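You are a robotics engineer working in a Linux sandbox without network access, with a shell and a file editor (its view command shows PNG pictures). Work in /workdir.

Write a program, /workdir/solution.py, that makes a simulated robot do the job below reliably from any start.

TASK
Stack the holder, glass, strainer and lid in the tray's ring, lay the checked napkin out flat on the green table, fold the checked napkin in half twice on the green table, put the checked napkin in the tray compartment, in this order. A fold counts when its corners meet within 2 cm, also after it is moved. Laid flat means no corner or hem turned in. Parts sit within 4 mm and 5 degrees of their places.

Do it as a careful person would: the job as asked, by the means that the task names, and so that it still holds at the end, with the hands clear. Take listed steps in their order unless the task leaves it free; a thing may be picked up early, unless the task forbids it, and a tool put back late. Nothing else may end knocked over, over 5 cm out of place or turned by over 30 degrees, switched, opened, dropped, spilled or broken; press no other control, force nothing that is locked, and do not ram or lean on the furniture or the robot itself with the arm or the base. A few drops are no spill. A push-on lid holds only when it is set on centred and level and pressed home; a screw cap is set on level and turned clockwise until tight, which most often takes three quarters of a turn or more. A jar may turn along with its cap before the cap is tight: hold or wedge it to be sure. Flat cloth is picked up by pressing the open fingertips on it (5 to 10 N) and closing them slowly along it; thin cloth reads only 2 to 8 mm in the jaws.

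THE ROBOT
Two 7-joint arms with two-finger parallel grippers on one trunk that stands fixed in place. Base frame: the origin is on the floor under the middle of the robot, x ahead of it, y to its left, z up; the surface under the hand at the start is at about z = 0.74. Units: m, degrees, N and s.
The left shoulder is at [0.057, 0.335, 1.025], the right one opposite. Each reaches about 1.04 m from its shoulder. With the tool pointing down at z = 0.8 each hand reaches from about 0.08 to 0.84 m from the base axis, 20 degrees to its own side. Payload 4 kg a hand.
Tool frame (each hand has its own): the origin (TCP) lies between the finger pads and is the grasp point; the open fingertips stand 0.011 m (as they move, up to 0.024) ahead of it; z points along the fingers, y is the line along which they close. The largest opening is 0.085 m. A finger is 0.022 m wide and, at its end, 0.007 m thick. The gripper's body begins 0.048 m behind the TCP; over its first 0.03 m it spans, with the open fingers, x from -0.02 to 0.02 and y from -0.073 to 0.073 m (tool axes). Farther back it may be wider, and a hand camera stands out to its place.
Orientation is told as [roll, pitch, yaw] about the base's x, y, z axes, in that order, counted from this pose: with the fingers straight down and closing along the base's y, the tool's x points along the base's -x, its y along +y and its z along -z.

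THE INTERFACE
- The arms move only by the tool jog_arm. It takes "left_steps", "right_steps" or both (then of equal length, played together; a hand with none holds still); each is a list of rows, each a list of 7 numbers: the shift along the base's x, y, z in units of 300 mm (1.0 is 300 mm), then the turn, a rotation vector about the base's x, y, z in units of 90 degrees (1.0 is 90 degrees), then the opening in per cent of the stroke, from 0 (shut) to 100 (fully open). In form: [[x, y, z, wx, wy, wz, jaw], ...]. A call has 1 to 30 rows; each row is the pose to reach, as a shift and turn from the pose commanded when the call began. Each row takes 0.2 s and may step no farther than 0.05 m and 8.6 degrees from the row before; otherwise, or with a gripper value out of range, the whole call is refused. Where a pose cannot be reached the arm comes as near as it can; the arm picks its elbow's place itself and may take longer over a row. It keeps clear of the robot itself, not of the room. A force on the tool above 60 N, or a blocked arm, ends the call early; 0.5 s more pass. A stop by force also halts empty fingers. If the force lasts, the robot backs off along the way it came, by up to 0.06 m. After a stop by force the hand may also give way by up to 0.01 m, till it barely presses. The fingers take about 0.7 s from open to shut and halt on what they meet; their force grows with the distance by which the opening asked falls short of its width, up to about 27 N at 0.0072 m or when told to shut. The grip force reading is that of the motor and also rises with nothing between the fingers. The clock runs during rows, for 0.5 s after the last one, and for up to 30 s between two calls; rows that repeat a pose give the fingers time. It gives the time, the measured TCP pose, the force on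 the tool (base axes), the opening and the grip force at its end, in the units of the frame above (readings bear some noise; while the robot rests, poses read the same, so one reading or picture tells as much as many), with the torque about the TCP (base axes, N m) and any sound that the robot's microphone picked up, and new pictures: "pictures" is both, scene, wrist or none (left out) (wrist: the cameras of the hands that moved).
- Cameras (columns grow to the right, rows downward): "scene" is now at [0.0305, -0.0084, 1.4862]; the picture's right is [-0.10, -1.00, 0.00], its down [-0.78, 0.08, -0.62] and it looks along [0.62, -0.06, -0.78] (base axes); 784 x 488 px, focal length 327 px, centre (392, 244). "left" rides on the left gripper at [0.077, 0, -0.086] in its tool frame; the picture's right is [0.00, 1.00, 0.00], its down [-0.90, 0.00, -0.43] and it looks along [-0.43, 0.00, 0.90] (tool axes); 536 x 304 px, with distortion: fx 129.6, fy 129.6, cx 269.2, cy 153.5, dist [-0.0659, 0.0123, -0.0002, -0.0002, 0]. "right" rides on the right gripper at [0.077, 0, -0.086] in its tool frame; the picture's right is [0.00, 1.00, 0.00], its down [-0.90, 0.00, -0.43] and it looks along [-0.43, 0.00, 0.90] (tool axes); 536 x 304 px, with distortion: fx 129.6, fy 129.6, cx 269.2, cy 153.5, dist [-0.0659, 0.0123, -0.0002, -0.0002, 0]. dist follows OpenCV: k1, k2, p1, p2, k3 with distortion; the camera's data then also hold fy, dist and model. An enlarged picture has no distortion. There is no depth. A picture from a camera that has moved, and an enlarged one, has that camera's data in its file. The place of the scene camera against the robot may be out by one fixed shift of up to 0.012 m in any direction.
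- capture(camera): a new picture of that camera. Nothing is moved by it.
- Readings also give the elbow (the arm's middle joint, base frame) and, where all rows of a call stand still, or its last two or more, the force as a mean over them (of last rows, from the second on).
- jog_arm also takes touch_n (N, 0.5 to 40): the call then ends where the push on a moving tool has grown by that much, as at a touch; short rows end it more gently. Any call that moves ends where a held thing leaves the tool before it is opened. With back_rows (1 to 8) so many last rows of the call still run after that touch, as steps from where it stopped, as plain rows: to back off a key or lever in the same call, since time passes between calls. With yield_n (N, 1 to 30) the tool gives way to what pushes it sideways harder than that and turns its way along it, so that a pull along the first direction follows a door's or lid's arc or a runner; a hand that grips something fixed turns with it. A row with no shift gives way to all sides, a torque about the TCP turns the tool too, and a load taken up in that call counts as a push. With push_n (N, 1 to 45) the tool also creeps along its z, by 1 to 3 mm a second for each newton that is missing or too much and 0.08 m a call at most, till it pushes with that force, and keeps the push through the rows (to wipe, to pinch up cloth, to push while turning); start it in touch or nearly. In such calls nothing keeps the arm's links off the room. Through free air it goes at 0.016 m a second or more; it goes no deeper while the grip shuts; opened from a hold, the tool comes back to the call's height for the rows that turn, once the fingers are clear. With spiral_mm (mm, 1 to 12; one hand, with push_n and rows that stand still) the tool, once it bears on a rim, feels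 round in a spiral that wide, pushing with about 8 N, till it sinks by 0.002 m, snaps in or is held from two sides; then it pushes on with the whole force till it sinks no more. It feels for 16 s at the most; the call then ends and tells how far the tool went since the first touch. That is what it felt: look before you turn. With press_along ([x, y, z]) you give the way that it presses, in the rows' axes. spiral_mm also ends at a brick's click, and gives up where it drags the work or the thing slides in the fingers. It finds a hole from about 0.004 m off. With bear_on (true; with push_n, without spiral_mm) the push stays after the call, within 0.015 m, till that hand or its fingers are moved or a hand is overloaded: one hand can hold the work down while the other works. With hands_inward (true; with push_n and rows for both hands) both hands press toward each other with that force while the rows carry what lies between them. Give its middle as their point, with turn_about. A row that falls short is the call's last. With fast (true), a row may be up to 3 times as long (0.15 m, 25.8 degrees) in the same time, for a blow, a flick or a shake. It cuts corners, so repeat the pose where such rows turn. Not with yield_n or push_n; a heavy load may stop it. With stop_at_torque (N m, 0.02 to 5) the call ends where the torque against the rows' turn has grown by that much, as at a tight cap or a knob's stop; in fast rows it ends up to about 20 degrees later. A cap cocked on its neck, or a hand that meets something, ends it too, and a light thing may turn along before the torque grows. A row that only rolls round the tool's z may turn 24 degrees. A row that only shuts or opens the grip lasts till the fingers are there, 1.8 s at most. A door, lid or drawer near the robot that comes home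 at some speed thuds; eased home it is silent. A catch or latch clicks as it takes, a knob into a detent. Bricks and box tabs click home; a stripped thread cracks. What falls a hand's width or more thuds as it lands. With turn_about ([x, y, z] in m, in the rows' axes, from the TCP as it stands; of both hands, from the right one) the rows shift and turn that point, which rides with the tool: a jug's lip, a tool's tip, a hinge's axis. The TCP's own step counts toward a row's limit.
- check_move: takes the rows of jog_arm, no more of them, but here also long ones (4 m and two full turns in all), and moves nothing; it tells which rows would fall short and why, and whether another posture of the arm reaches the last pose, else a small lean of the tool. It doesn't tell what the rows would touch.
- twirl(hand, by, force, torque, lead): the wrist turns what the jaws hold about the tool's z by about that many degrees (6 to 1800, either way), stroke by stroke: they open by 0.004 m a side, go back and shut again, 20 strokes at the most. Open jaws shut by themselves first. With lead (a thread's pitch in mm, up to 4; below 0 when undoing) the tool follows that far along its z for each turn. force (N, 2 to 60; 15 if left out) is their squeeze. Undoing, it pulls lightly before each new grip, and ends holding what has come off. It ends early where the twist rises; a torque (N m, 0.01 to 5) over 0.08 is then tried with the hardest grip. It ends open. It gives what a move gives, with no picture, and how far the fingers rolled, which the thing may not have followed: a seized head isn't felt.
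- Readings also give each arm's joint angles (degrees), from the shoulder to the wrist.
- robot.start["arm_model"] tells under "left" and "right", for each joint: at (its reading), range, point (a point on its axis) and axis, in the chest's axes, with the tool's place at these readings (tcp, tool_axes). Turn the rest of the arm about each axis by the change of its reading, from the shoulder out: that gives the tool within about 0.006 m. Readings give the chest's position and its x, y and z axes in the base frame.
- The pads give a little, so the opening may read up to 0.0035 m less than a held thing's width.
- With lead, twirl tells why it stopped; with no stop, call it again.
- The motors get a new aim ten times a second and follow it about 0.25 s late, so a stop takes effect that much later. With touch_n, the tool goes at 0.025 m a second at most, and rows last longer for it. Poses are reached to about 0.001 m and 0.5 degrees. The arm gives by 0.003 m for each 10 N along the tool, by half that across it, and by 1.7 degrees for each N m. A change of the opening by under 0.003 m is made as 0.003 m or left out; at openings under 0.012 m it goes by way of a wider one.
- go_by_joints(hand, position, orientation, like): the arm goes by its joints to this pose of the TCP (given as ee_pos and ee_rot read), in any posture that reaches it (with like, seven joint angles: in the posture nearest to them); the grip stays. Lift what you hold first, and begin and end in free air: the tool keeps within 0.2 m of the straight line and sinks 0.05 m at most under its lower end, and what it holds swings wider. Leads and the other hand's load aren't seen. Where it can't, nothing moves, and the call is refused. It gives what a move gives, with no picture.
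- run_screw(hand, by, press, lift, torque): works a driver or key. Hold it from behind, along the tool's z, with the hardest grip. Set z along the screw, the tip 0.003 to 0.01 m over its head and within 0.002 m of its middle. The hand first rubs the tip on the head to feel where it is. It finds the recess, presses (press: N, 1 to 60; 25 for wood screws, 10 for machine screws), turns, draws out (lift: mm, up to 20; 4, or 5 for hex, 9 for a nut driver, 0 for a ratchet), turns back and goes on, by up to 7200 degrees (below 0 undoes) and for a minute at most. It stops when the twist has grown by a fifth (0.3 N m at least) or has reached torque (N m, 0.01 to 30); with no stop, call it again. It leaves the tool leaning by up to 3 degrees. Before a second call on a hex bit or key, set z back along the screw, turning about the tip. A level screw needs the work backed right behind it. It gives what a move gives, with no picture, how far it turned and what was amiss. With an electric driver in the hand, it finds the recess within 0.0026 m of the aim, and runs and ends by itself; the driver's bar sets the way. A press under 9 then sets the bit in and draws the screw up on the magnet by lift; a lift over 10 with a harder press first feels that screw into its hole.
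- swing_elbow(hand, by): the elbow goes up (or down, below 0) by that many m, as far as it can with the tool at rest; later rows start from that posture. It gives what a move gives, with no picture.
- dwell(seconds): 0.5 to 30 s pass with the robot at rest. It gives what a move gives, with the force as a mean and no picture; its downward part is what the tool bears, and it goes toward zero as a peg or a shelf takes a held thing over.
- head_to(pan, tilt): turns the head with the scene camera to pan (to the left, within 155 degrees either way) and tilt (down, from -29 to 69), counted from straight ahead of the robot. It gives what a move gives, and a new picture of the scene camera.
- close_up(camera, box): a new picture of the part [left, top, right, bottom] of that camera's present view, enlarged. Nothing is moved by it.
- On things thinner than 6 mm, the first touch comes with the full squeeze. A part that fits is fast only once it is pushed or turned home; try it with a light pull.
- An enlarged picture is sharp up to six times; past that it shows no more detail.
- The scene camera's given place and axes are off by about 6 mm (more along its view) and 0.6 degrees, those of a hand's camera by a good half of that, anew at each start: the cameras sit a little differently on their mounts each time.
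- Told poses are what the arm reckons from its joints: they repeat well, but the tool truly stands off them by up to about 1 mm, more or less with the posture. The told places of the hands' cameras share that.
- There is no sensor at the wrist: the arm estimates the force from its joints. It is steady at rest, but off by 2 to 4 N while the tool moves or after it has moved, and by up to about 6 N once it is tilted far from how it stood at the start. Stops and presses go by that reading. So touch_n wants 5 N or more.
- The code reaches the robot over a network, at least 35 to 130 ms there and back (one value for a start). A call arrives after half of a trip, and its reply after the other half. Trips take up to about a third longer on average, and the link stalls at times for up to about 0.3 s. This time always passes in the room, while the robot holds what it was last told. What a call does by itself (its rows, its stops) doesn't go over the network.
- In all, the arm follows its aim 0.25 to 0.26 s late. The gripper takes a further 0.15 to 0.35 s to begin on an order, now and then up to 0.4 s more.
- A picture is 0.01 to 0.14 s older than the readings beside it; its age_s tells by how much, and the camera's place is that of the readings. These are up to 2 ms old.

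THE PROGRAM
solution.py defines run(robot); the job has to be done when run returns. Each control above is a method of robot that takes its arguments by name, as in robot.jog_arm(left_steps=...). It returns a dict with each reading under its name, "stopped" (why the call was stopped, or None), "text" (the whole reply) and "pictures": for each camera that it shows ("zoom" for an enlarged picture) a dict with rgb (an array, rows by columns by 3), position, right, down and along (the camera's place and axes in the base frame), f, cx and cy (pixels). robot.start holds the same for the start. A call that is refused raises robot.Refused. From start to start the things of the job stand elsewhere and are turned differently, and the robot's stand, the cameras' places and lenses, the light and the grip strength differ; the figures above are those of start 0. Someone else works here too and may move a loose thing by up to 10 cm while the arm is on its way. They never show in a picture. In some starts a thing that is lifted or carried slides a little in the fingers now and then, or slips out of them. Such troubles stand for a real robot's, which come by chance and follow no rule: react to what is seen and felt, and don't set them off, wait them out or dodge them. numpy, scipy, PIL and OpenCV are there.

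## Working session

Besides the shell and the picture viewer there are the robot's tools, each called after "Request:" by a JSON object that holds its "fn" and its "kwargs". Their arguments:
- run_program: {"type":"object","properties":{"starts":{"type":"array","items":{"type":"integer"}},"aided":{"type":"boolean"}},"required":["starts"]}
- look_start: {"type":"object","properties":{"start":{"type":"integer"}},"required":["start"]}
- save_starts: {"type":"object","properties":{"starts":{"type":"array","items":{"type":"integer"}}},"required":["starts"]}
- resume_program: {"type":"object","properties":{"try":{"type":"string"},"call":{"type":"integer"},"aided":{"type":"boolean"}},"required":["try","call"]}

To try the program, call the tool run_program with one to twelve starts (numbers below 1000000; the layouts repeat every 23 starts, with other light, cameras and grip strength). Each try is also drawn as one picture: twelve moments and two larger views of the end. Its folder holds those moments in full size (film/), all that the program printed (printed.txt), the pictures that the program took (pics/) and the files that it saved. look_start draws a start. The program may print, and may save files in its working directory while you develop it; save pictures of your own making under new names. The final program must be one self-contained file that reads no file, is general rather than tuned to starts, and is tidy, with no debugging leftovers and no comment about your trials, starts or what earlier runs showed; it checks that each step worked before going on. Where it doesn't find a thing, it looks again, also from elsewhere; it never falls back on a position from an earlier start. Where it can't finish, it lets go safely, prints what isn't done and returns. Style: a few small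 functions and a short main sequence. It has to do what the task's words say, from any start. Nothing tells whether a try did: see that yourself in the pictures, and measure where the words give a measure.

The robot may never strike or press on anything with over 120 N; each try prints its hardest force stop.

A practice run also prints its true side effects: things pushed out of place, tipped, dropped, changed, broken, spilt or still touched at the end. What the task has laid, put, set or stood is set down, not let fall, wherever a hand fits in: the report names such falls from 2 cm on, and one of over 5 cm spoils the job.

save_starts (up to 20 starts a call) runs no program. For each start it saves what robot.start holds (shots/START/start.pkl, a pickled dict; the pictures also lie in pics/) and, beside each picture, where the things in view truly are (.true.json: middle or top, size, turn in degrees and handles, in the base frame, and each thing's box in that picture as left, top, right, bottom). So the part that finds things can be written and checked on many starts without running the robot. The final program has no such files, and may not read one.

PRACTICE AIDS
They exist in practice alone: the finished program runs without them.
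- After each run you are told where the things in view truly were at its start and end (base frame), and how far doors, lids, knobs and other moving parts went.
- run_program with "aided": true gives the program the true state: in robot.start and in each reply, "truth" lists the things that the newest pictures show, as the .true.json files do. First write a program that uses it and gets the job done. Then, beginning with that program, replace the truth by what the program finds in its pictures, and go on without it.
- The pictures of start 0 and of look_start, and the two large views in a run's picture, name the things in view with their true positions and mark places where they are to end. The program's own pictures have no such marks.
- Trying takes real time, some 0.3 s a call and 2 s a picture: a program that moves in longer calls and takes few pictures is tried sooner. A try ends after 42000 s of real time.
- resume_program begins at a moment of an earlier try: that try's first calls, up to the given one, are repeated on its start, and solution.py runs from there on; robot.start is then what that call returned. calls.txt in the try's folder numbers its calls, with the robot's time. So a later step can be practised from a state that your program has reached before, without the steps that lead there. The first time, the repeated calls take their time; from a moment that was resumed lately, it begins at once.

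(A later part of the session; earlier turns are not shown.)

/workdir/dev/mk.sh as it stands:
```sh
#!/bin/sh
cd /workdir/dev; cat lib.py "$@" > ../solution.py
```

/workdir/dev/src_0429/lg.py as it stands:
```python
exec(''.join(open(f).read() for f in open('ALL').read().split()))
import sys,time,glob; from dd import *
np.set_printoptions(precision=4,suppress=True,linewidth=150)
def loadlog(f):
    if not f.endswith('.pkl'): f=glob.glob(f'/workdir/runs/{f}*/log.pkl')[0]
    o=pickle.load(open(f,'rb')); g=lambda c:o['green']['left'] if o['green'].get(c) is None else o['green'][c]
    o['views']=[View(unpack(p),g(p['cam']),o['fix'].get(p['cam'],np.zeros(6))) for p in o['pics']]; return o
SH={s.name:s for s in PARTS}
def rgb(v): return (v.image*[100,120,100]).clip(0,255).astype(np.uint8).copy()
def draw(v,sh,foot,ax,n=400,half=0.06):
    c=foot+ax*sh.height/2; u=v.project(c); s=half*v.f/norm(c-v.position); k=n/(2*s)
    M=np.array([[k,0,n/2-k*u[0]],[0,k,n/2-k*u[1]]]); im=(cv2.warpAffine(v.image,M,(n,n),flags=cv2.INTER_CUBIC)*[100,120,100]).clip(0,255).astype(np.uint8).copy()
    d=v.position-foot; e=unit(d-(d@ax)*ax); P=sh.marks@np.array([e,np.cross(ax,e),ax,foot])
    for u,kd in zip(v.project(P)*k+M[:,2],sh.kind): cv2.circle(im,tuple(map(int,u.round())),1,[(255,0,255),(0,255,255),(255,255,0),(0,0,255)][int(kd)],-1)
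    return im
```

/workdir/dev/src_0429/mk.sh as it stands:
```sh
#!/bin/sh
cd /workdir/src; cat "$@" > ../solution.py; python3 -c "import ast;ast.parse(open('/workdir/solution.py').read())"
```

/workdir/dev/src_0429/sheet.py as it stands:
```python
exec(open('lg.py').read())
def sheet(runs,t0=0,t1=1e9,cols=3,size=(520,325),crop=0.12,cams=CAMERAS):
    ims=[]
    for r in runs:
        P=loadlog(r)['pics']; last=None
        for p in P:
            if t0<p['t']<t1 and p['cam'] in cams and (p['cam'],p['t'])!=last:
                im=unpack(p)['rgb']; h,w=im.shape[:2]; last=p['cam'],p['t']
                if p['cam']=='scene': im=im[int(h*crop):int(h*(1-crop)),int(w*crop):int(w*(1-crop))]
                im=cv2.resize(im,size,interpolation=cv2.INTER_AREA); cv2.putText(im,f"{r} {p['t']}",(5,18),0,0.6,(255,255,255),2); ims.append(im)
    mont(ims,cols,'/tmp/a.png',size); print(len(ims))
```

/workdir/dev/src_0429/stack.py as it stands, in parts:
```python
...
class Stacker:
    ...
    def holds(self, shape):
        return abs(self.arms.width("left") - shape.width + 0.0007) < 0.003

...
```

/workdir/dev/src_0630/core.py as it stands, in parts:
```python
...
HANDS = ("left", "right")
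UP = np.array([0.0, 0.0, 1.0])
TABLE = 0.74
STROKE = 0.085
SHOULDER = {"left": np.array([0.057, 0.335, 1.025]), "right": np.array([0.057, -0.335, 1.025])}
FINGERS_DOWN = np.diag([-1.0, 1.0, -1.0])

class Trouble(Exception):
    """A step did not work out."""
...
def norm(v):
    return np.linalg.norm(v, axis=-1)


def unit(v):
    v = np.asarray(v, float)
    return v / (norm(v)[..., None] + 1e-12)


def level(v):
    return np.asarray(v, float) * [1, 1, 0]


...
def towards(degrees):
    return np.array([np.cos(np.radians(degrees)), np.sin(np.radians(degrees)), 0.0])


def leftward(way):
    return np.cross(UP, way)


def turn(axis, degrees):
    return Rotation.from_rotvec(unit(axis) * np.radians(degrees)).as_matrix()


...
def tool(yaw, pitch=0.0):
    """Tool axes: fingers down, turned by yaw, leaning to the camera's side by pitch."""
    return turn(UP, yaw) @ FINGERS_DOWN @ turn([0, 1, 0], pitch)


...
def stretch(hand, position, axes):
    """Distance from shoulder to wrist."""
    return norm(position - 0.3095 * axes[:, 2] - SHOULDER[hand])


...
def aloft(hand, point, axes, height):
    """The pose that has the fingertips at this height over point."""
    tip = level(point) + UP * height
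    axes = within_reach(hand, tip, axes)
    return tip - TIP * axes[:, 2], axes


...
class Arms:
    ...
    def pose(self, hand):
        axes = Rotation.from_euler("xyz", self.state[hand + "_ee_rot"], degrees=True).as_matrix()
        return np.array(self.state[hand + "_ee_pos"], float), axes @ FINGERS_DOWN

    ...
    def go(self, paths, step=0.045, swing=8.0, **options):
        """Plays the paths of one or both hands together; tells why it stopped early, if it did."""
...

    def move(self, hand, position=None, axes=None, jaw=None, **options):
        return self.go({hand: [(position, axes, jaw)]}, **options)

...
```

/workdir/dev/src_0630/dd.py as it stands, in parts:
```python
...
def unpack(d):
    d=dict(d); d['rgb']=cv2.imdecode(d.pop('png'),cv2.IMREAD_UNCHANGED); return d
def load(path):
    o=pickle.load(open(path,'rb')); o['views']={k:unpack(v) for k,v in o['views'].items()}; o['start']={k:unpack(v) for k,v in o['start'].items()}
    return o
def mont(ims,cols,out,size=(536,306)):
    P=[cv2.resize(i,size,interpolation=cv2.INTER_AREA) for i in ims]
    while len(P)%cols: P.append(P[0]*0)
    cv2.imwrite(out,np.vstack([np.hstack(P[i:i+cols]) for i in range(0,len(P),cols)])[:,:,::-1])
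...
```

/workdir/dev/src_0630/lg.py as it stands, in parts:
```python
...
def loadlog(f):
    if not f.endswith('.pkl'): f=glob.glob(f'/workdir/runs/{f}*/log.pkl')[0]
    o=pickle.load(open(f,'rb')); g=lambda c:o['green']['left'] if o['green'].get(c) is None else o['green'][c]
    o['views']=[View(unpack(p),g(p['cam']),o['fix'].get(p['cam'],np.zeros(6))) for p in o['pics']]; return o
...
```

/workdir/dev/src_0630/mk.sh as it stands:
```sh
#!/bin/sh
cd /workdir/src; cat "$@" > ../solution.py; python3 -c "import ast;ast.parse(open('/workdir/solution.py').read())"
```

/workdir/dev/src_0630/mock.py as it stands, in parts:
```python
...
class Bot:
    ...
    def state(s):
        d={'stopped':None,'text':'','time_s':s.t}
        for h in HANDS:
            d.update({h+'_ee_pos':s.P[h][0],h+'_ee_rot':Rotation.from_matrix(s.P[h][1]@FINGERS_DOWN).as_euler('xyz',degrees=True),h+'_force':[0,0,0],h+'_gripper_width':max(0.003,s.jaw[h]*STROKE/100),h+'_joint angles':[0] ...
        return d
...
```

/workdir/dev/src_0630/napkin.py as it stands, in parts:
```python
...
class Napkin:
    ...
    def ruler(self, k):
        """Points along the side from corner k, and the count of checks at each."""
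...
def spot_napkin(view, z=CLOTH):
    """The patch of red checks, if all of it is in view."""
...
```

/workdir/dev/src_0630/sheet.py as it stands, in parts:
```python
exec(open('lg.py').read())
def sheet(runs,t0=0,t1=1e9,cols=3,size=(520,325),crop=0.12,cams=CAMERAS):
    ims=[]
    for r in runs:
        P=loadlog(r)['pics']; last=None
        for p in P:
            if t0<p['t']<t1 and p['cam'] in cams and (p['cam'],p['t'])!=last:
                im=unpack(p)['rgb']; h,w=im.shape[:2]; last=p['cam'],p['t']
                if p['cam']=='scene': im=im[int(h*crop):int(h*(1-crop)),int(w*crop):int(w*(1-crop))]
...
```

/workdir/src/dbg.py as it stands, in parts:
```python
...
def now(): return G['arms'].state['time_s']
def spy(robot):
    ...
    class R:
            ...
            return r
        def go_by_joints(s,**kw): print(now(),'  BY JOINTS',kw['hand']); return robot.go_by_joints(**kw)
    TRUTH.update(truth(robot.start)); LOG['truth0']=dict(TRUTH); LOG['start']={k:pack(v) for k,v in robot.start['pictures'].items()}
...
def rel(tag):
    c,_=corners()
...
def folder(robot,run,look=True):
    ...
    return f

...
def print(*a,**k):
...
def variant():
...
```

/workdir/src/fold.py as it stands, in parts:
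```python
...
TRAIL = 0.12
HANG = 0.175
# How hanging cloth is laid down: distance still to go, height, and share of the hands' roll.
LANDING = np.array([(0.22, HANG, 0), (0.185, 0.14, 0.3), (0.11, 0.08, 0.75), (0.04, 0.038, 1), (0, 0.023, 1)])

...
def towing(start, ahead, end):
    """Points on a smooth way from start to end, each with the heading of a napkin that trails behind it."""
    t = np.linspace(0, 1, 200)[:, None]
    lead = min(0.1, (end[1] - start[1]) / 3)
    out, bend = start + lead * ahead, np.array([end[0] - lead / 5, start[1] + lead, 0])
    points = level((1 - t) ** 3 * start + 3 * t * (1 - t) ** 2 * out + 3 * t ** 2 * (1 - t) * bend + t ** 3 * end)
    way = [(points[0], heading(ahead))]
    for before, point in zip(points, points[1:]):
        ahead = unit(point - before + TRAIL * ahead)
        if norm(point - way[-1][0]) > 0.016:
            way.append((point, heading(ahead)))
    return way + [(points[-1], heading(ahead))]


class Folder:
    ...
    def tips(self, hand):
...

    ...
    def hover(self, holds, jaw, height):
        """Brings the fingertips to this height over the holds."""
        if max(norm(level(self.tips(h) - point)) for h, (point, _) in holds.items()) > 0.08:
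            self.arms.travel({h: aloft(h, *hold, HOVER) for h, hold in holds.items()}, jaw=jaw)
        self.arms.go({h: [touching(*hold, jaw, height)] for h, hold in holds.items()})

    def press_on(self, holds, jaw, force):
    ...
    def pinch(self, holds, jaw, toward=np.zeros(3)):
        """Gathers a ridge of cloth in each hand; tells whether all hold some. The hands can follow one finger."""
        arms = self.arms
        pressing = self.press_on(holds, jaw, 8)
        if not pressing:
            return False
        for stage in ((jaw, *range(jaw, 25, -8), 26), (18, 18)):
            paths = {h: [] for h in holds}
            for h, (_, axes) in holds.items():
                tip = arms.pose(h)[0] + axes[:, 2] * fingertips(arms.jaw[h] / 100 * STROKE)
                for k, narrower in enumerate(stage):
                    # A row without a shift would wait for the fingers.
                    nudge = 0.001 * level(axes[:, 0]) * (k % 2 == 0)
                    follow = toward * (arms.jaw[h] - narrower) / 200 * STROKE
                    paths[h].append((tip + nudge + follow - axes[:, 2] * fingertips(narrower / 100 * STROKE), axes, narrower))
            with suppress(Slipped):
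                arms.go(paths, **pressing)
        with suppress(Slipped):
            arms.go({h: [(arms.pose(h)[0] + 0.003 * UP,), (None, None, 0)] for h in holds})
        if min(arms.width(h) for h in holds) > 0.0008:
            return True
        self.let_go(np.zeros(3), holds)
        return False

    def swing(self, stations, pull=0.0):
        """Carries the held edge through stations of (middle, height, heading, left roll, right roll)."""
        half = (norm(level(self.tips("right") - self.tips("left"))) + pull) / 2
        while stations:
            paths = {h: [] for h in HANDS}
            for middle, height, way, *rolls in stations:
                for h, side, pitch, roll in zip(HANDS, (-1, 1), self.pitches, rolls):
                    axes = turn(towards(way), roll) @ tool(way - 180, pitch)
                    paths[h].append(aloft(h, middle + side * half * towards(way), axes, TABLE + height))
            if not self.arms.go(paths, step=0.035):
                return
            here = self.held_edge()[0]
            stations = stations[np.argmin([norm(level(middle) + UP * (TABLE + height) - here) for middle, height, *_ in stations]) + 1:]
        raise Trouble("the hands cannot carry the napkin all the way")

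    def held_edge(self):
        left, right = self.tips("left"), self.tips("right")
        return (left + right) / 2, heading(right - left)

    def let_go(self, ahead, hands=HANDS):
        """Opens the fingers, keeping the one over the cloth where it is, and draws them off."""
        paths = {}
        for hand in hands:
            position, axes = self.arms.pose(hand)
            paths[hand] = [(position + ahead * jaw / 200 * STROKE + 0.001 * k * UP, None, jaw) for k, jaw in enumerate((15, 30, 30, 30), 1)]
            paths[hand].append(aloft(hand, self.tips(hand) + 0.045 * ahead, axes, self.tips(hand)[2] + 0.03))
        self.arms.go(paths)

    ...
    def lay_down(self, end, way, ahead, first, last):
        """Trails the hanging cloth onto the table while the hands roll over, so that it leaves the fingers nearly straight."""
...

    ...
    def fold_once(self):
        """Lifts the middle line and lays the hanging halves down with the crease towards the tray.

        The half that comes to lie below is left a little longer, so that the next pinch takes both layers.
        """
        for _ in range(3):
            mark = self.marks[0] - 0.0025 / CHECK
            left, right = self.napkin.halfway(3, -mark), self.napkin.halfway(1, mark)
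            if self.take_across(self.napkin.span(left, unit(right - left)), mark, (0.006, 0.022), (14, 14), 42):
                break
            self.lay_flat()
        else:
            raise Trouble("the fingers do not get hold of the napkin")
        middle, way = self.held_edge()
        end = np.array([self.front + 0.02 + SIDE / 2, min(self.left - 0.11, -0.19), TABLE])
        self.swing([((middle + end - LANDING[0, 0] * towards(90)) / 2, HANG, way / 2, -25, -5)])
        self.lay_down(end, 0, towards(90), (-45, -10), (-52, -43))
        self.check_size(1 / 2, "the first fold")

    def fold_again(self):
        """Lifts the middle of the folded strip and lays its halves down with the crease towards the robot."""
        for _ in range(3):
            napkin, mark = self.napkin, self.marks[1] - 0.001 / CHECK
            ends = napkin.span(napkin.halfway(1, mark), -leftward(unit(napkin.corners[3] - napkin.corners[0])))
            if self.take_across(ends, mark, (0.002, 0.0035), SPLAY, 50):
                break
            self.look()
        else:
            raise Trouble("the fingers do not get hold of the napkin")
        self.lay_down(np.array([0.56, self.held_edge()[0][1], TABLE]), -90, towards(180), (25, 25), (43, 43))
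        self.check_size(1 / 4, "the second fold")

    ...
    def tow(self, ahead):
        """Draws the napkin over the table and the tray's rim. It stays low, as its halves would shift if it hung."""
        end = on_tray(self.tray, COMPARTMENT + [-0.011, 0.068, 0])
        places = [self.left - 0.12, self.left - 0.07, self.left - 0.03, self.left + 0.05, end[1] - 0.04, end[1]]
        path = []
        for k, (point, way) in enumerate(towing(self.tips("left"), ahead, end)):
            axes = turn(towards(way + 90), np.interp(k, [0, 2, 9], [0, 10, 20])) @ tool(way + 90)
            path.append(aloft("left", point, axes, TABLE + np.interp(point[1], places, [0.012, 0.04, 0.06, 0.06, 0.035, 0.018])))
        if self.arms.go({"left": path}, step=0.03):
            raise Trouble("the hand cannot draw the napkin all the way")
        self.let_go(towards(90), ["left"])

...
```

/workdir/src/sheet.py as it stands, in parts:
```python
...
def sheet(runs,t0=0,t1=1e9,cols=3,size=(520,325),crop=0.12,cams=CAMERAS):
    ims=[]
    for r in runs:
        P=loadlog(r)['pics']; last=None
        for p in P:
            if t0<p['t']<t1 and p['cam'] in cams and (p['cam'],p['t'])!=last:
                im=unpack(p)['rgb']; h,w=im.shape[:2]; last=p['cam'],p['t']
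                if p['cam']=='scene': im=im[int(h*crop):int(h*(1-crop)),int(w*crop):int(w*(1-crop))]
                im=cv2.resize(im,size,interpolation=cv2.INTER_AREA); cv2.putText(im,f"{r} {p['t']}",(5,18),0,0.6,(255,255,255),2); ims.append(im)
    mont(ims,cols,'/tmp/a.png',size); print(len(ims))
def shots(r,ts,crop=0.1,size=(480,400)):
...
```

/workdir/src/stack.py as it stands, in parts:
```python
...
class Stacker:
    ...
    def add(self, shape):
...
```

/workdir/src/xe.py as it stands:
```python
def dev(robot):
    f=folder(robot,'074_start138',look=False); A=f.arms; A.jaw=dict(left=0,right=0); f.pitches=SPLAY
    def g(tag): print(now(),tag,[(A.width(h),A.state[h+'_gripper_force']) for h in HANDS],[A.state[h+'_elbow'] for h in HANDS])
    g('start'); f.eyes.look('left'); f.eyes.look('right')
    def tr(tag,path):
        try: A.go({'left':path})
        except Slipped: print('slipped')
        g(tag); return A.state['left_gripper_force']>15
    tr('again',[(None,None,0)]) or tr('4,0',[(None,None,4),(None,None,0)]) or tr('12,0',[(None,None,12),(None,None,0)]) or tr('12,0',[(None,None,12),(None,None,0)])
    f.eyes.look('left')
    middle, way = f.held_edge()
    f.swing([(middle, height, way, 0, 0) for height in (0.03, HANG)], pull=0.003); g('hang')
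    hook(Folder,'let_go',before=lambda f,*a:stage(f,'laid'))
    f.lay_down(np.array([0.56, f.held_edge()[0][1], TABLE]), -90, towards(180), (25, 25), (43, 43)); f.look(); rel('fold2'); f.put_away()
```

```bash
cd /workdir/src; python3 - <<'EOF'
s=open('fold.py').read()
def rep(a,b):
    global s
    assert s.count(a)==1,(a,s.count(a)); s=s.replace(a,b)
a=s.index('        while stations:\n'); b=s.index('    def held_edge')
s=s[:a]+'''        paths = {h: [] for h in HANDS}
        for middle, height, way, *rolls in stations:
            for h, side, pitch, roll in zip(HANDS, (-1, 1), self.pitches, rolls):
                axes = turn(towards(way), roll) @ tool(way - 180, pitch)
                paths[h].append(aloft(h, middle + side * half * towards(way), axes, TABLE + height))
        if not self.arms.follow(paths, 0.035):
            raise Trouble("the hands cannot carry the napkin all the way")

'''+s[b:]
rep('''        with suppress(Slipped):
            arms.go({h: [(arms.pose(h)[0] + 0.003 * UP,), (None, None, 0)] for h in holds})
''','''        with suppress(Slipped):
            arms.go({h: [(arms.pose(h)[0] + 0.003 * UP,), (None, None, 0)] for h in holds})
        for _ in range(3):
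            with suppress(Slipped):
                arms.go({h: [(None, None, 4), (None, None, 0)] for h in holds if arms.state[h + "_gripper_force"] < FIRM})
''')
rep("HANG = 0.175\n","HANG = 0.175\nFIRM = 15\n")
rep('''for h, hold in holds.items()}, jaw=jaw)
''','''for h, hold in holds.items()}, jaw=jaw)
            self.arms.raise_elbows()
''')
rep("self.tips(hand) + 0.045 * ahead, axes, self.tips(hand)[2] + 0.03)","self.tips(hand) + 0.04 * ahead, axes, self.tips(hand)[2] + 0.035)")
rep("min(self.left - 0.11, -0.19)","min(self.left - 0.13, -0.19)")
rep('''        self.lay_down(np.array([0.56, self.held_edge()[0][1], TABLE]), -90, towards(180), (25, 25), (43, 43))
''','''        # The upper half tends to stray towards the first crease; a slant in the way makes up for that.
        self.lay_down(np.array([0.56, self.held_edge()[0][1] + 0.03, TABLE]), -90, towards(170), (25, 25), (43, 43))
''')
rep("end[0] - lead / 5","end[0] - lead / 2")
rep("COMPARTMENT + [-0.011, 0.068, 0]","COMPARTMENT + [-0.018, 0.068, 0]")
rep('''        if self.arms.go({"left": path}, step=0.03):''','''        if not self.arms.follow({"left": path}, 0.03):''')
open('fold.py','w').write(s)
s=open('core.py').read()
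rep('''    def move(self, hand''','''    def follow(self, paths, step):
        """Plays paths to their end, passing over rows that fall short; tells whether the hands got there."""
        rows = self.rows(paths, step, 8.0)
        while self.go(rows):
            nearest = sum(norm([row[0] for row in rows[h]] - self.pose(h)[0]) for h in rows).argmin()
            rows = {h: rows[h][nearest + 1:] for h in rows}
        return all(norm(self.pose(h)[0] - paths[h][-1][0]) < 0.02 for h in paths)

    def raise_elbows(self):
        """Sets elbows upright that have sunk towards the other arm."""
        for hand, side in zip(HANDS, (1, -1)):
            position, axes = self.pose(hand)
            outward = side * leftward(unit(level(position - WRIST * axes[:, 2] - SHOULDER[hand])))
            if (self.state[hand + "_elbow"] - SHOULDER[hand]) @ outward < -0.05:
                with suppress(self.robot.Refused):
                    self.state = self.robot.swing_elbow(hand=hand, by=0.3)

    def move(self, hand''')
rep("position - 0.3095 * axes","position - WRIST * axes"); rep("STROKE = 0.085\n","STROKE = 0.085\nWRIST = 0.3095\n")
open('core.py','w').write(s)
s=open('dbg.py').read()
rep("        def go_by_joints(s","        def swing_elbow(s,**kw):\n            e=G['arms'].state[kw['hand']+'_elbow']; r=robot.swing_elbow(**kw); print(now(),'  elbow',kw['hand'],np.round(e,2),np.round(r[kw['hand']+'_elbow'],2)); return r\n        def go_by_joints(s")
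open('dbg.py','w').write(s)
s=open('xe.py').read()
rep("f.lay_down(np.array([0.56, f.held_edge()[0][1], TABLE]), -90, towards(180)","f.lay_down(np.array([0.56, f.held_edge()[0][1]+0.03, TABLE]), -90, towards(170)")
rep("tr('again',[(None,None,0)]) or ","")
open('xe.py','w').write(s)
EOF
./mk.sh $(cat ALL) dbg.py xe.py
```

```text
(no output)
```

Request:
{"fn": "resume_program", "kwargs": {"try": "074_start138", "call": 73, "aided": true}}

```text
start 138: the program ran to its end; ended at 153 s after 34 calls; force stops 0; side effects: none; picture: runs/076_start138/film.png
truly, at the start (base frame, m): glass holder middle [0.759, 0.194, 0.779], turned 115.0 degrees; tea glass middle [0.621, 0.229, 0.795], turned 45.0 degrees; tea strainer middle [0.531, 0.211, 0.783], turned -92.0 degrees; strainer lid middle [0.412, 0.24, 0.763], turned -164.0 degrees; checked napkin middle [0.632, -0.328, 0.751], its own corners [[0.587, -0.175, 0.741], [0.435, -0.311, 0.741], [0.694, -0.449, 0.741], [0.83, -0.337, 0.741]], 57% lying open; green table top [0.715, -0.09, 0.74], turned -90.0 degrees; tray compartment top [0.528, -0.005, 0.746], turned -90.0 degrees; narrow board middle [0.586, 0.209, 0.746], turned -92.0 degrees; tea tray middle [0.58, -0.005, 0.75], turned -90.0 degrees
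truly, at the end (base frame, m): glass holder middle [0.759, 0.194, 0.779], turned 115.0 degrees; tea glass middle [0.621, 0.229, 0.795], turned 45.0 degrees; tea strainer middle [0.531, 0.211, 0.783], turned -92.0 degrees; strainer lid middle [0.412, 0.24, 0.763], turned -164.0 degrees; checked napkin middle [0.527, 0.003, 0.749], its own corners [[0.449, -0.078, 0.747], [0.463, -0.08, 0.751], [0.466, -0.077, 0.75], [0.453, -0.079, 0.747]], 28% lying open; green table top [0.715, -0.09, 0.74], turned -90.0 degrees; tray compartment top [0.528, -0.005, 0.746], turned -90.0 degrees; narrow board middle [0.586, 0.209, 0.746], turned -92.0 degrees; tea tray middle [0.58, -0.005, 0.75], turned -90.0 degrees
112.4 start [(0.0065, 4.9), (0.0031, 33.7)] [[0.411, 0.1281, 1.1409], [0.3511, -0.405, 1.3199]]
115.0 4,0 [(0.0024, 33.9), (0.0031, 33.9)] [[0.41, 0.127, 1.141], [0.3511, -0.405, 1.3199]]
>> hang: c3-c0 [1, 2, -2] c2-c1 [-7, 9, -5] c1-c0 [36, 1, 3] c2-c0 [29, 10, -2] max 36
      grips [(0.0024, 33.7), (0.0031, 33.7)]
116.9 hang [(0.0024, 33.7), (0.0031, 33.7)] [[0.3789, 0.1399, 1.223], [0.266, -0.378, 1.3889]]
>> laid: c3-c0 [-2, 1, 0] c2-c1 [-5, -1, 0] back [-135, -137, -136, -136] z [1, 7, 7, 1] lean [[14, 42], [-12, 42]]
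>> fold2: c3-c0 [2, 1, 0] c2-c1 [-1, 5, -1] c1-c0 [3, 7, 6] c2-c0 [2, 12, 5] max 13
141.5 pinch True [(0.0029, 34.0, 4.6)] drift [13.7]
>> scooped: c3-c0 [1, 3, 0] c2-c1 [-1, 4, -1] c1-c0 [3, 10, 5] c2-c0 [2, 14, 4] max 15
>> laid: c3-c0 [1, 4, 0] c2-c1 [-2, 2, -1] back [58, 43, 41, 54] z [7, 11, 10, 7] lean [[20, 0], [0, 0]]
153.2 == put_away done; real 306
>> put_away: c3-c0 [4, -1, 0] c2-c1 [3, 3, -1] c1-c0 [14, -2, 4] c2-c0 [17, 1, 3] max 17
real 305.69287943840027
```

```bash
cd /workdir/src
cat > xe.py <<'EOF'
V={'m1':dict(yaw=(12,0),inset=(0.005,0)),'m2':dict(dx=(-0.003,0.004)),'m3':dict(inset=(0.012,0))}
def dev(robot):
    v=variant(); f=folder(robot,'074_start138'); rel('fold1'); pinch=f.pinch
    def p2(holds,jaw,*a):
        if len(holds)==2: holds={h:(p+[dx,sg*i,0],turn(UP,y)@ax) for (h,(p,ax)),dx,y,i,sg in zip(holds.items(),v.get('dx',(0,0)),v.get('yaw',(0,0)),v.get('inset',(0,0)),(-1,1))}
        return pinch(holds,jaw,*a)
    f.pinch=p2
    f.fold_again()
EOF
./mk.sh $(cat ALL) dbg.py xe.py; grep -n "def variant" -A5 dbg.py | head -8
```

```text
127:def variant():
128-    import glob
129-    done=''.join(open(p).read() for p in glob.glob('/workdir/runs/0[3-9]*/printed.txt')+glob.glob('/workdir/runs/[1-9]*/printed.txt'))
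130-    for k,v in V.items():
131-        if f'VARIANT {k} ' not in done: print('VARIANT',k,v); return v
132-    raise Trouble('no variant left')
```

Request:
{"fn": "resume_program", "kwargs": {"try": "074_start138", "call": 62, "aided": true}}

```text
start 138: the program ran to its end; ended at 141 s after 27 calls; force stops 0; side effects: none; picture: runs/077_start138/film.png
truly, at the start (base frame, m): glass holder middle [0.759, 0.194, 0.779], turned 115.0 degrees; tea glass middle [0.621, 0.229, 0.795], turned 45.0 degrees; tea strainer middle [0.531, 0.211, 0.783], turned -92.0 degrees; strainer lid middle [0.412, 0.24, 0.763], turned -164.0 degrees; checked napkin middle [0.632, -0.328, 0.751], its own corners [[0.587, -0.175, 0.741], [0.435, -0.311, 0.741], [0.694, -0.449, 0.741], [0.83, -0.337, 0.741]], 57% lying open; green table top [0.715, -0.09, 0.74], turned -90.0 degrees; tray compartment top [0.528, -0.005, 0.746], turned -90.0 degrees; narrow board middle [0.586, 0.209, 0.746], turned -92.0 degrees; tea tray middle [0.58, -0.005, 0.75], turned -90.0 degrees
truly, at the end (base frame, m): glass holder middle [0.759, 0.194, 0.779], turned 115.0 degrees; tea glass middle [0.621, 0.229, 0.795], turned 45.0 degrees; tea strainer middle [0.531, 0.211, 0.783], turned -92.0 degrees; strainer lid middle [0.412, 0.24, 0.763], turned -164.0 degrees; checked napkin middle [0.619, -0.256, 0.746], its own corners [[0.689, -0.335, 0.741], [0.697, -0.328, 0.744], [0.698, -0.323, 0.744], [0.695, -0.33, 0.741]], 26% lying open; green table top [0.715, -0.09, 0.74], turned -90.0 degrees; tray compartment top [0.528, -0.005, 0.746], turned -90.0 degrees; tea tray middle [0.58, -0.005, 0.75], turned -90.0 degrees; narrow board middle [0.586, 0.209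, 0.746], turned -92.0 degrees
VARIANT m1 {'yaw': (12, 0), 'inset': (0.005, 0)}
>> fold1: c3-c0 [3, -7, 0] c2-c1 [3, 3, 0] c1-c0 [319, -11, 1] c2-c0 [322, -8, 1] max 322
97.8 sight -0.27744417211543715 shift [[4.2, 3.2], [-1.1, -0.9]] ends [[0.5402, -0.2129], [0.5369, -0.376]]
      stagger [-12.5 -13.2]
128.0 pinch True [(0.0029, 34.6, 0.7), (0.0048, 7.6, 3.4)] drift [3.5, 0.7]
>> hang: c3-c0 [1, 6, -3] c2-c1 [2, 5, -5] c1-c0 [11, 10, 1] c2-c0 [13, 15, -4] max 20
      grips [(0.0029, 33.6), (0.0048, 6.3)]
141.3 == fold_again done; real 623
>> fold_again: c3-c0 [6, 5, 0] c2-c1 [1, 5, 0] c1-c0 [8, 7, 3] c2-c0 [9, 12, 3] max 15
real 623.0814628601074
```

Request:
{"fn": "resume_program", "kwargs": {"try": "074_start138", "call": 62, "aided": true}}

```text
start 138: the program ran to its end; ended at 124 s after 25 calls; force stops 0; side effects: none; picture: runs/078_start138/film.png
truly, at the start (base frame, m): glass holder middle [0.759, 0.194, 0.779], turned 115.0 degrees; tea glass middle [0.621, 0.229, 0.795], turned 45.0 degrees; tea strainer middle [0.531, 0.211, 0.783], turned -92.0 degrees; strainer lid middle [0.412, 0.24, 0.763], turned -164.0 degrees; checked napkin middle [0.632, -0.328, 0.751], its own corners [[0.587, -0.175, 0.741], [0.435, -0.311, 0.741], [0.694, -0.449, 0.741], [0.83, -0.337, 0.741]], 57% lying open; green table top [0.715, -0.09, 0.74], turned -90.0 degrees; tray compartment top [0.528, -0.005, 0.746], turned -90.0 degrees; narrow board middle [0.586, 0.209, 0.746], turned -92.0 degrees; tea tray middle [0.58, -0.005, 0.75], turned -90.0 degrees
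truly, at the end (base frame, m): glass holder middle [0.759, 0.194, 0.779], turned 115.0 degrees; tea glass middle [0.621, 0.229, 0.795], turned 45.0 degrees; tea strainer middle [0.531, 0.211, 0.783], turned -92.0 degrees; strainer lid middle [0.412, 0.24, 0.763], turned -164.0 degrees; checked napkin middle [0.615, -0.262, 0.745], its own corners [[0.681, -0.324, 0.741], [0.691, -0.351, 0.741], [0.7, -0.342, 0.741], [0.69, -0.318, 0.741]], 29% lying open; green table top [0.715, -0.09, 0.74], turned -90.0 degrees; tray compartment top [0.528, -0.005, 0.746], turned -90.0 degrees; tea tray middle [0.58, -0.005, 0.75], turned -90.0 degrees; narrow board middle [0.586, 0.209, 0.746], turned -92.0 degrees
VARIANT m2 {'dx': (-0.003, 0.004)}
>> fold1: c3-c0 [3, -7, 0] c2-c1 [3, 3, 0] c1-c0 [319, -11, 1] c2-c0 [322, -8, 1] max 322
98.2 sight -0.27744417211543715 shift [[4.2, 2.7], [-1.3, -0.6]] ends [[0.5403, -0.2135], [0.5367, -0.3758]]
      stagger [-12.5 -13.2]
111.4 pinch True [(0.0019, 33.8, 3.1), (0.0029, 33.8, -0.5)] drift [0.5, 0.6]
>> hang: c3-c0 [0, -6, -3] c2-c1 [2, 4, -6] c1-c0 [6, -31, 3] c2-c0 [8, -27, -3] max 32
      grips [(0.0019, 33.7), (0.0029, 34.1)]
124.0 == fold_again done; real 395
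>> fold_again: c3-c0 [9, 6, 0] c2-c1 [9, 9, 0] c1-c0 [10, -27, 0] c2-c0 [19, -18, 0] max 33
real 394.9941198825836
```

Request:
{"fn": "resume_program", "kwargs": {"try": "074_start138", "call": 62, "aided": true}}

```text
start 138: the program ran to its end; ended at 125 s after 25 calls; force stops 0; side effects: none; picture: runs/079_start138/film.png
truly, at the start (base frame, m): glass holder middle [0.759, 0.194, 0.779], turned 115.0 degrees; tea glass middle [0.621, 0.229, 0.795], turned 45.0 degrees; tea strainer middle [0.531, 0.211, 0.783], turned -92.0 degrees; strainer lid middle [0.412, 0.24, 0.763], turned -164.0 degrees; checked napkin middle [0.632, -0.328, 0.751], its own corners [[0.587, -0.175, 0.741], [0.435, -0.311, 0.741], [0.694, -0.449, 0.741], [0.83, -0.337, 0.741]], 57% lying open; green table top [0.715, -0.09, 0.74], turned -90.0 degrees; tray compartment top [0.528, -0.005, 0.746], turned -90.0 degrees; narrow board middle [0.586, 0.209, 0.746], turned -92.0 degrees; tea tray middle [0.58, -0.005, 0.75], turned -90.0 degrees
truly, at the end (base frame, m): glass holder middle [0.759, 0.194, 0.779], turned 115.0 degrees; tea glass middle [0.621, 0.229, 0.795], turned 45.0 degrees; tea strainer middle [0.531, 0.211, 0.783], turned -92.0 degrees; strainer lid middle [0.412, 0.24, 0.763], turned -164.0 degrees; checked napkin middle [0.614, -0.258, 0.745], its own corners [[0.684, -0.327, 0.741], [0.69, -0.334, 0.744], [0.699, -0.337, 0.744], [0.69, -0.326, 0.741]], 28% lying open; green table top [0.715, -0.09, 0.74], turned -90.0 degrees; tray compartment top [0.528, -0.005, 0.746], turned -90.0 degrees; tea tray middle [0.58, -0.005, 0.75], turned -90.0 degrees; narrow board middle [0.586, 0.209, 0.746], turned -92.0 degrees
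VARIANT m3 {'inset': (0.012, 0)}
>> fold1: c3-c0 [3, -7, 0] c2-c1 [3, 3, 0] c1-c0 [319, -11, 1] c2-c0 [322, -8, 1] max 322
98.2 sight -0.27744417211543715 shift [[3.1, 3.2], [-1.1, -0.7]] ends [[0.5391, -0.2129], [0.5369, -0.3759]]
      stagger [-12.3 -13.4]
112.2 pinch True [(0.0024, 33.8, 2.2), (0.0024, 34.0, 5.1)] drift [-0.2, 1.3]
>> hang: c3-c0 [4, 1, -3] c2-c1 [5, -6, -9] c1-c0 [20, -7, 6] c2-c0 [25, -13, -3] max 28
      grips [(0.0024, 33.7), (0.0024, 34.1)]
124.7 == fold_again done; real 401
>> fold_again: c3-c0 [6, 1, 0] c2-c1 [9, -3, 0] c1-c0 [6, -7, 3] c2-c0 [15, -10, 3] max 18
real 400.6308333873749
```

```bash
cd /workdir/src; python3 - <<EOF
exec(open('sheet.py').read())
seen=set()
for f in sorted(glob.glob('/workdir/runs/*/log.pkl')):
    try: o=pickle.load(open(f,'rb'))
    except Exception as e: continue
    m=o.get('marks')
    if m is None or tuple(m) in seen: continue
    seen.add(tuple(m)); o=loadlog(f)
    N=[n for n in o['notes'] if n['tag']=='look']; best=None
    for n in N:
        k=spot_napkin(o['views'][n['n']-1])
        if k and k.share>0.95: best=k
    if best is None: print(f.split('/')[-2],np.round(m,3)); continue
    R=[best.ruler(s)[1][[0,-1]] for s in range(4)]
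    print(f.split('/')[-2],np.round(m,3),[np.round((r+0.5)%1-0.5,2).tolist() for r in R])
EOF
```

```text
033_start71 [-0.168 -0.164] [[-0.43, 0.17], [0.49, 0.14], [-0.2, -0.4], [-0.15, 0.45]]
035_start70 [-0.207 -0.207] [[-0.47, 0.11], [0.49, 0.11], [-0.15, -0.37], [-0.07, -0.5]]
060_start92 [-0.211 -0.195] [[0.49, 0.16], [0.49, 0.09], [-0.16, -0.4], [-0.12, -0.47]]
060_start94 [-0.191 -0.171] [[-0.47, 0.12], [0.41, 0.17], [-0.18, -0.48], [-0.14, 0.49]]
061_start92 [-0.2  -0.22] [[-0.48, 0.07], [0.37, 0.17], [-0.14, -0.4], [-0.14, 0.48]]
061_start94 [-0.207 -0.162] [[-0.42, 0.13], [0.4, 0.14], [-0.18, -0.46], [-0.14, -0.49]]
067_start108 [-0.179 -0.248] [[0.46, 0.07], [0.43, 0.18], [-0.08, -0.4], [-0.13, 0.46]]
067_start48 [-0.185 -0.181] [[-0.42, 0.14], [0.41, 0.13], [-0.14, -0.43], [-0.17, 0.45]]
074_start117 [-0.193 -0.162] [[-0.41, 0.16], [0.42, 0.16], [-0.16, -0.44], [-0.11, 0.46]]
074_start138 [-0.207 -0.243] [[0.43, 0.1], [0.38, 0.16], [-0.1, -0.39], [-0.11, 0.47]]
074_start139 [-0.192 -0.24 ] [[0.43, 0.12], [0.4, 0.17], [-0.09, -0.4], [-0.13, 0.47]]
```

```bash
cd /workdir/runs; for r in 059* 061* 067* 071* 073* 074* 075* 077* 078* 079*; do echo $r $(grep -h "look true" $r/full.txt | sed 's/.*top //' | tail -4 | tr '\n' ';'); done; cd ../src; python3 - <<EOF
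exec(open('sheet.py').read())
ims=[]
for r in ('059','061_start92','061_start94','067_start48','073','074_start117','074_start138'):
    o=loadlog(r); P=[p for p in o['pics'] if p['cam']=='left']
    p=P[-1] if r=='074_start138' else P[-2]
    im=cv2.resize(unpack(p)['rgb'],(400,330),interpolation=cv2.INTER_AREA); cv2.putText(im,f"{r} {p['t']}",(5,18),0,0.6,(255,255,255),2); ims.append(im)
for r in ('077','078','079'):
    o=loadlog(r); ims+=shots(r,[o['pics'][-1]['t']],0.22,(400,330))
ims+=shots('074_start117',[102.3],0.22,(400,330))+shots('061_start94',[loadlog('061_start94')['notes'][-3]['n'] and [p['t'] for p in loadlog('061_start94')['pics']][loadlog('061_start94')['notes'][-3]['n']-1]],0.22,(400,330))
mont(ims,4,'/tmp/a.png',(400,330))
EOF
```

```text
059_start70 0.755 open 0.51;0.759 open 0.27;0.76 open 0.27;
061_start92 0.745 open 0.99;0.755 open 0.51;0.758 open 0.26;0.765 open 0.27;
061_start94 0.75 open 0.97;0.752 open 0.51;0.763 open 0.27;0.762 open 0.27;
067_start108 0.765 open 0.9;0.747 open 0.98;0.766 open 0.5;0.772 open 0.3;
067_start48 0.749 open 0.98;0.754 open 0.51;0.772 open 0.27;0.763 open 0.27;
071_start108 0.774 open 0.52;0.755 open 0.29;0.765 open 0.3;
073_start108 0.747 open 0.98;0.755 open 0.52;0.779 open 0.27;0.763 open 0.28;
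074_start117 0.748 open 0.98;0.754 open 0.53;0.756 open 0.28;0.76 open 0.27;
074_start138 0.756 open 0.96;0.761 open 0.94;0.743 open 1.0;0.759 open 0.51;
074_start139 0.757 open 0.94;0.767 open 0.9;0.744 open 0.97;0.763 open 0.45;
075_start138 0.756 open 0.28;0.762 open 0.27;
077_start138 0.759 open 0.51;0.761 open 0.26;
078_start138 0.759 open 0.51;0.766 open 0.29;
079_start138 0.759 open 0.51;0.769 open 0.28;
```

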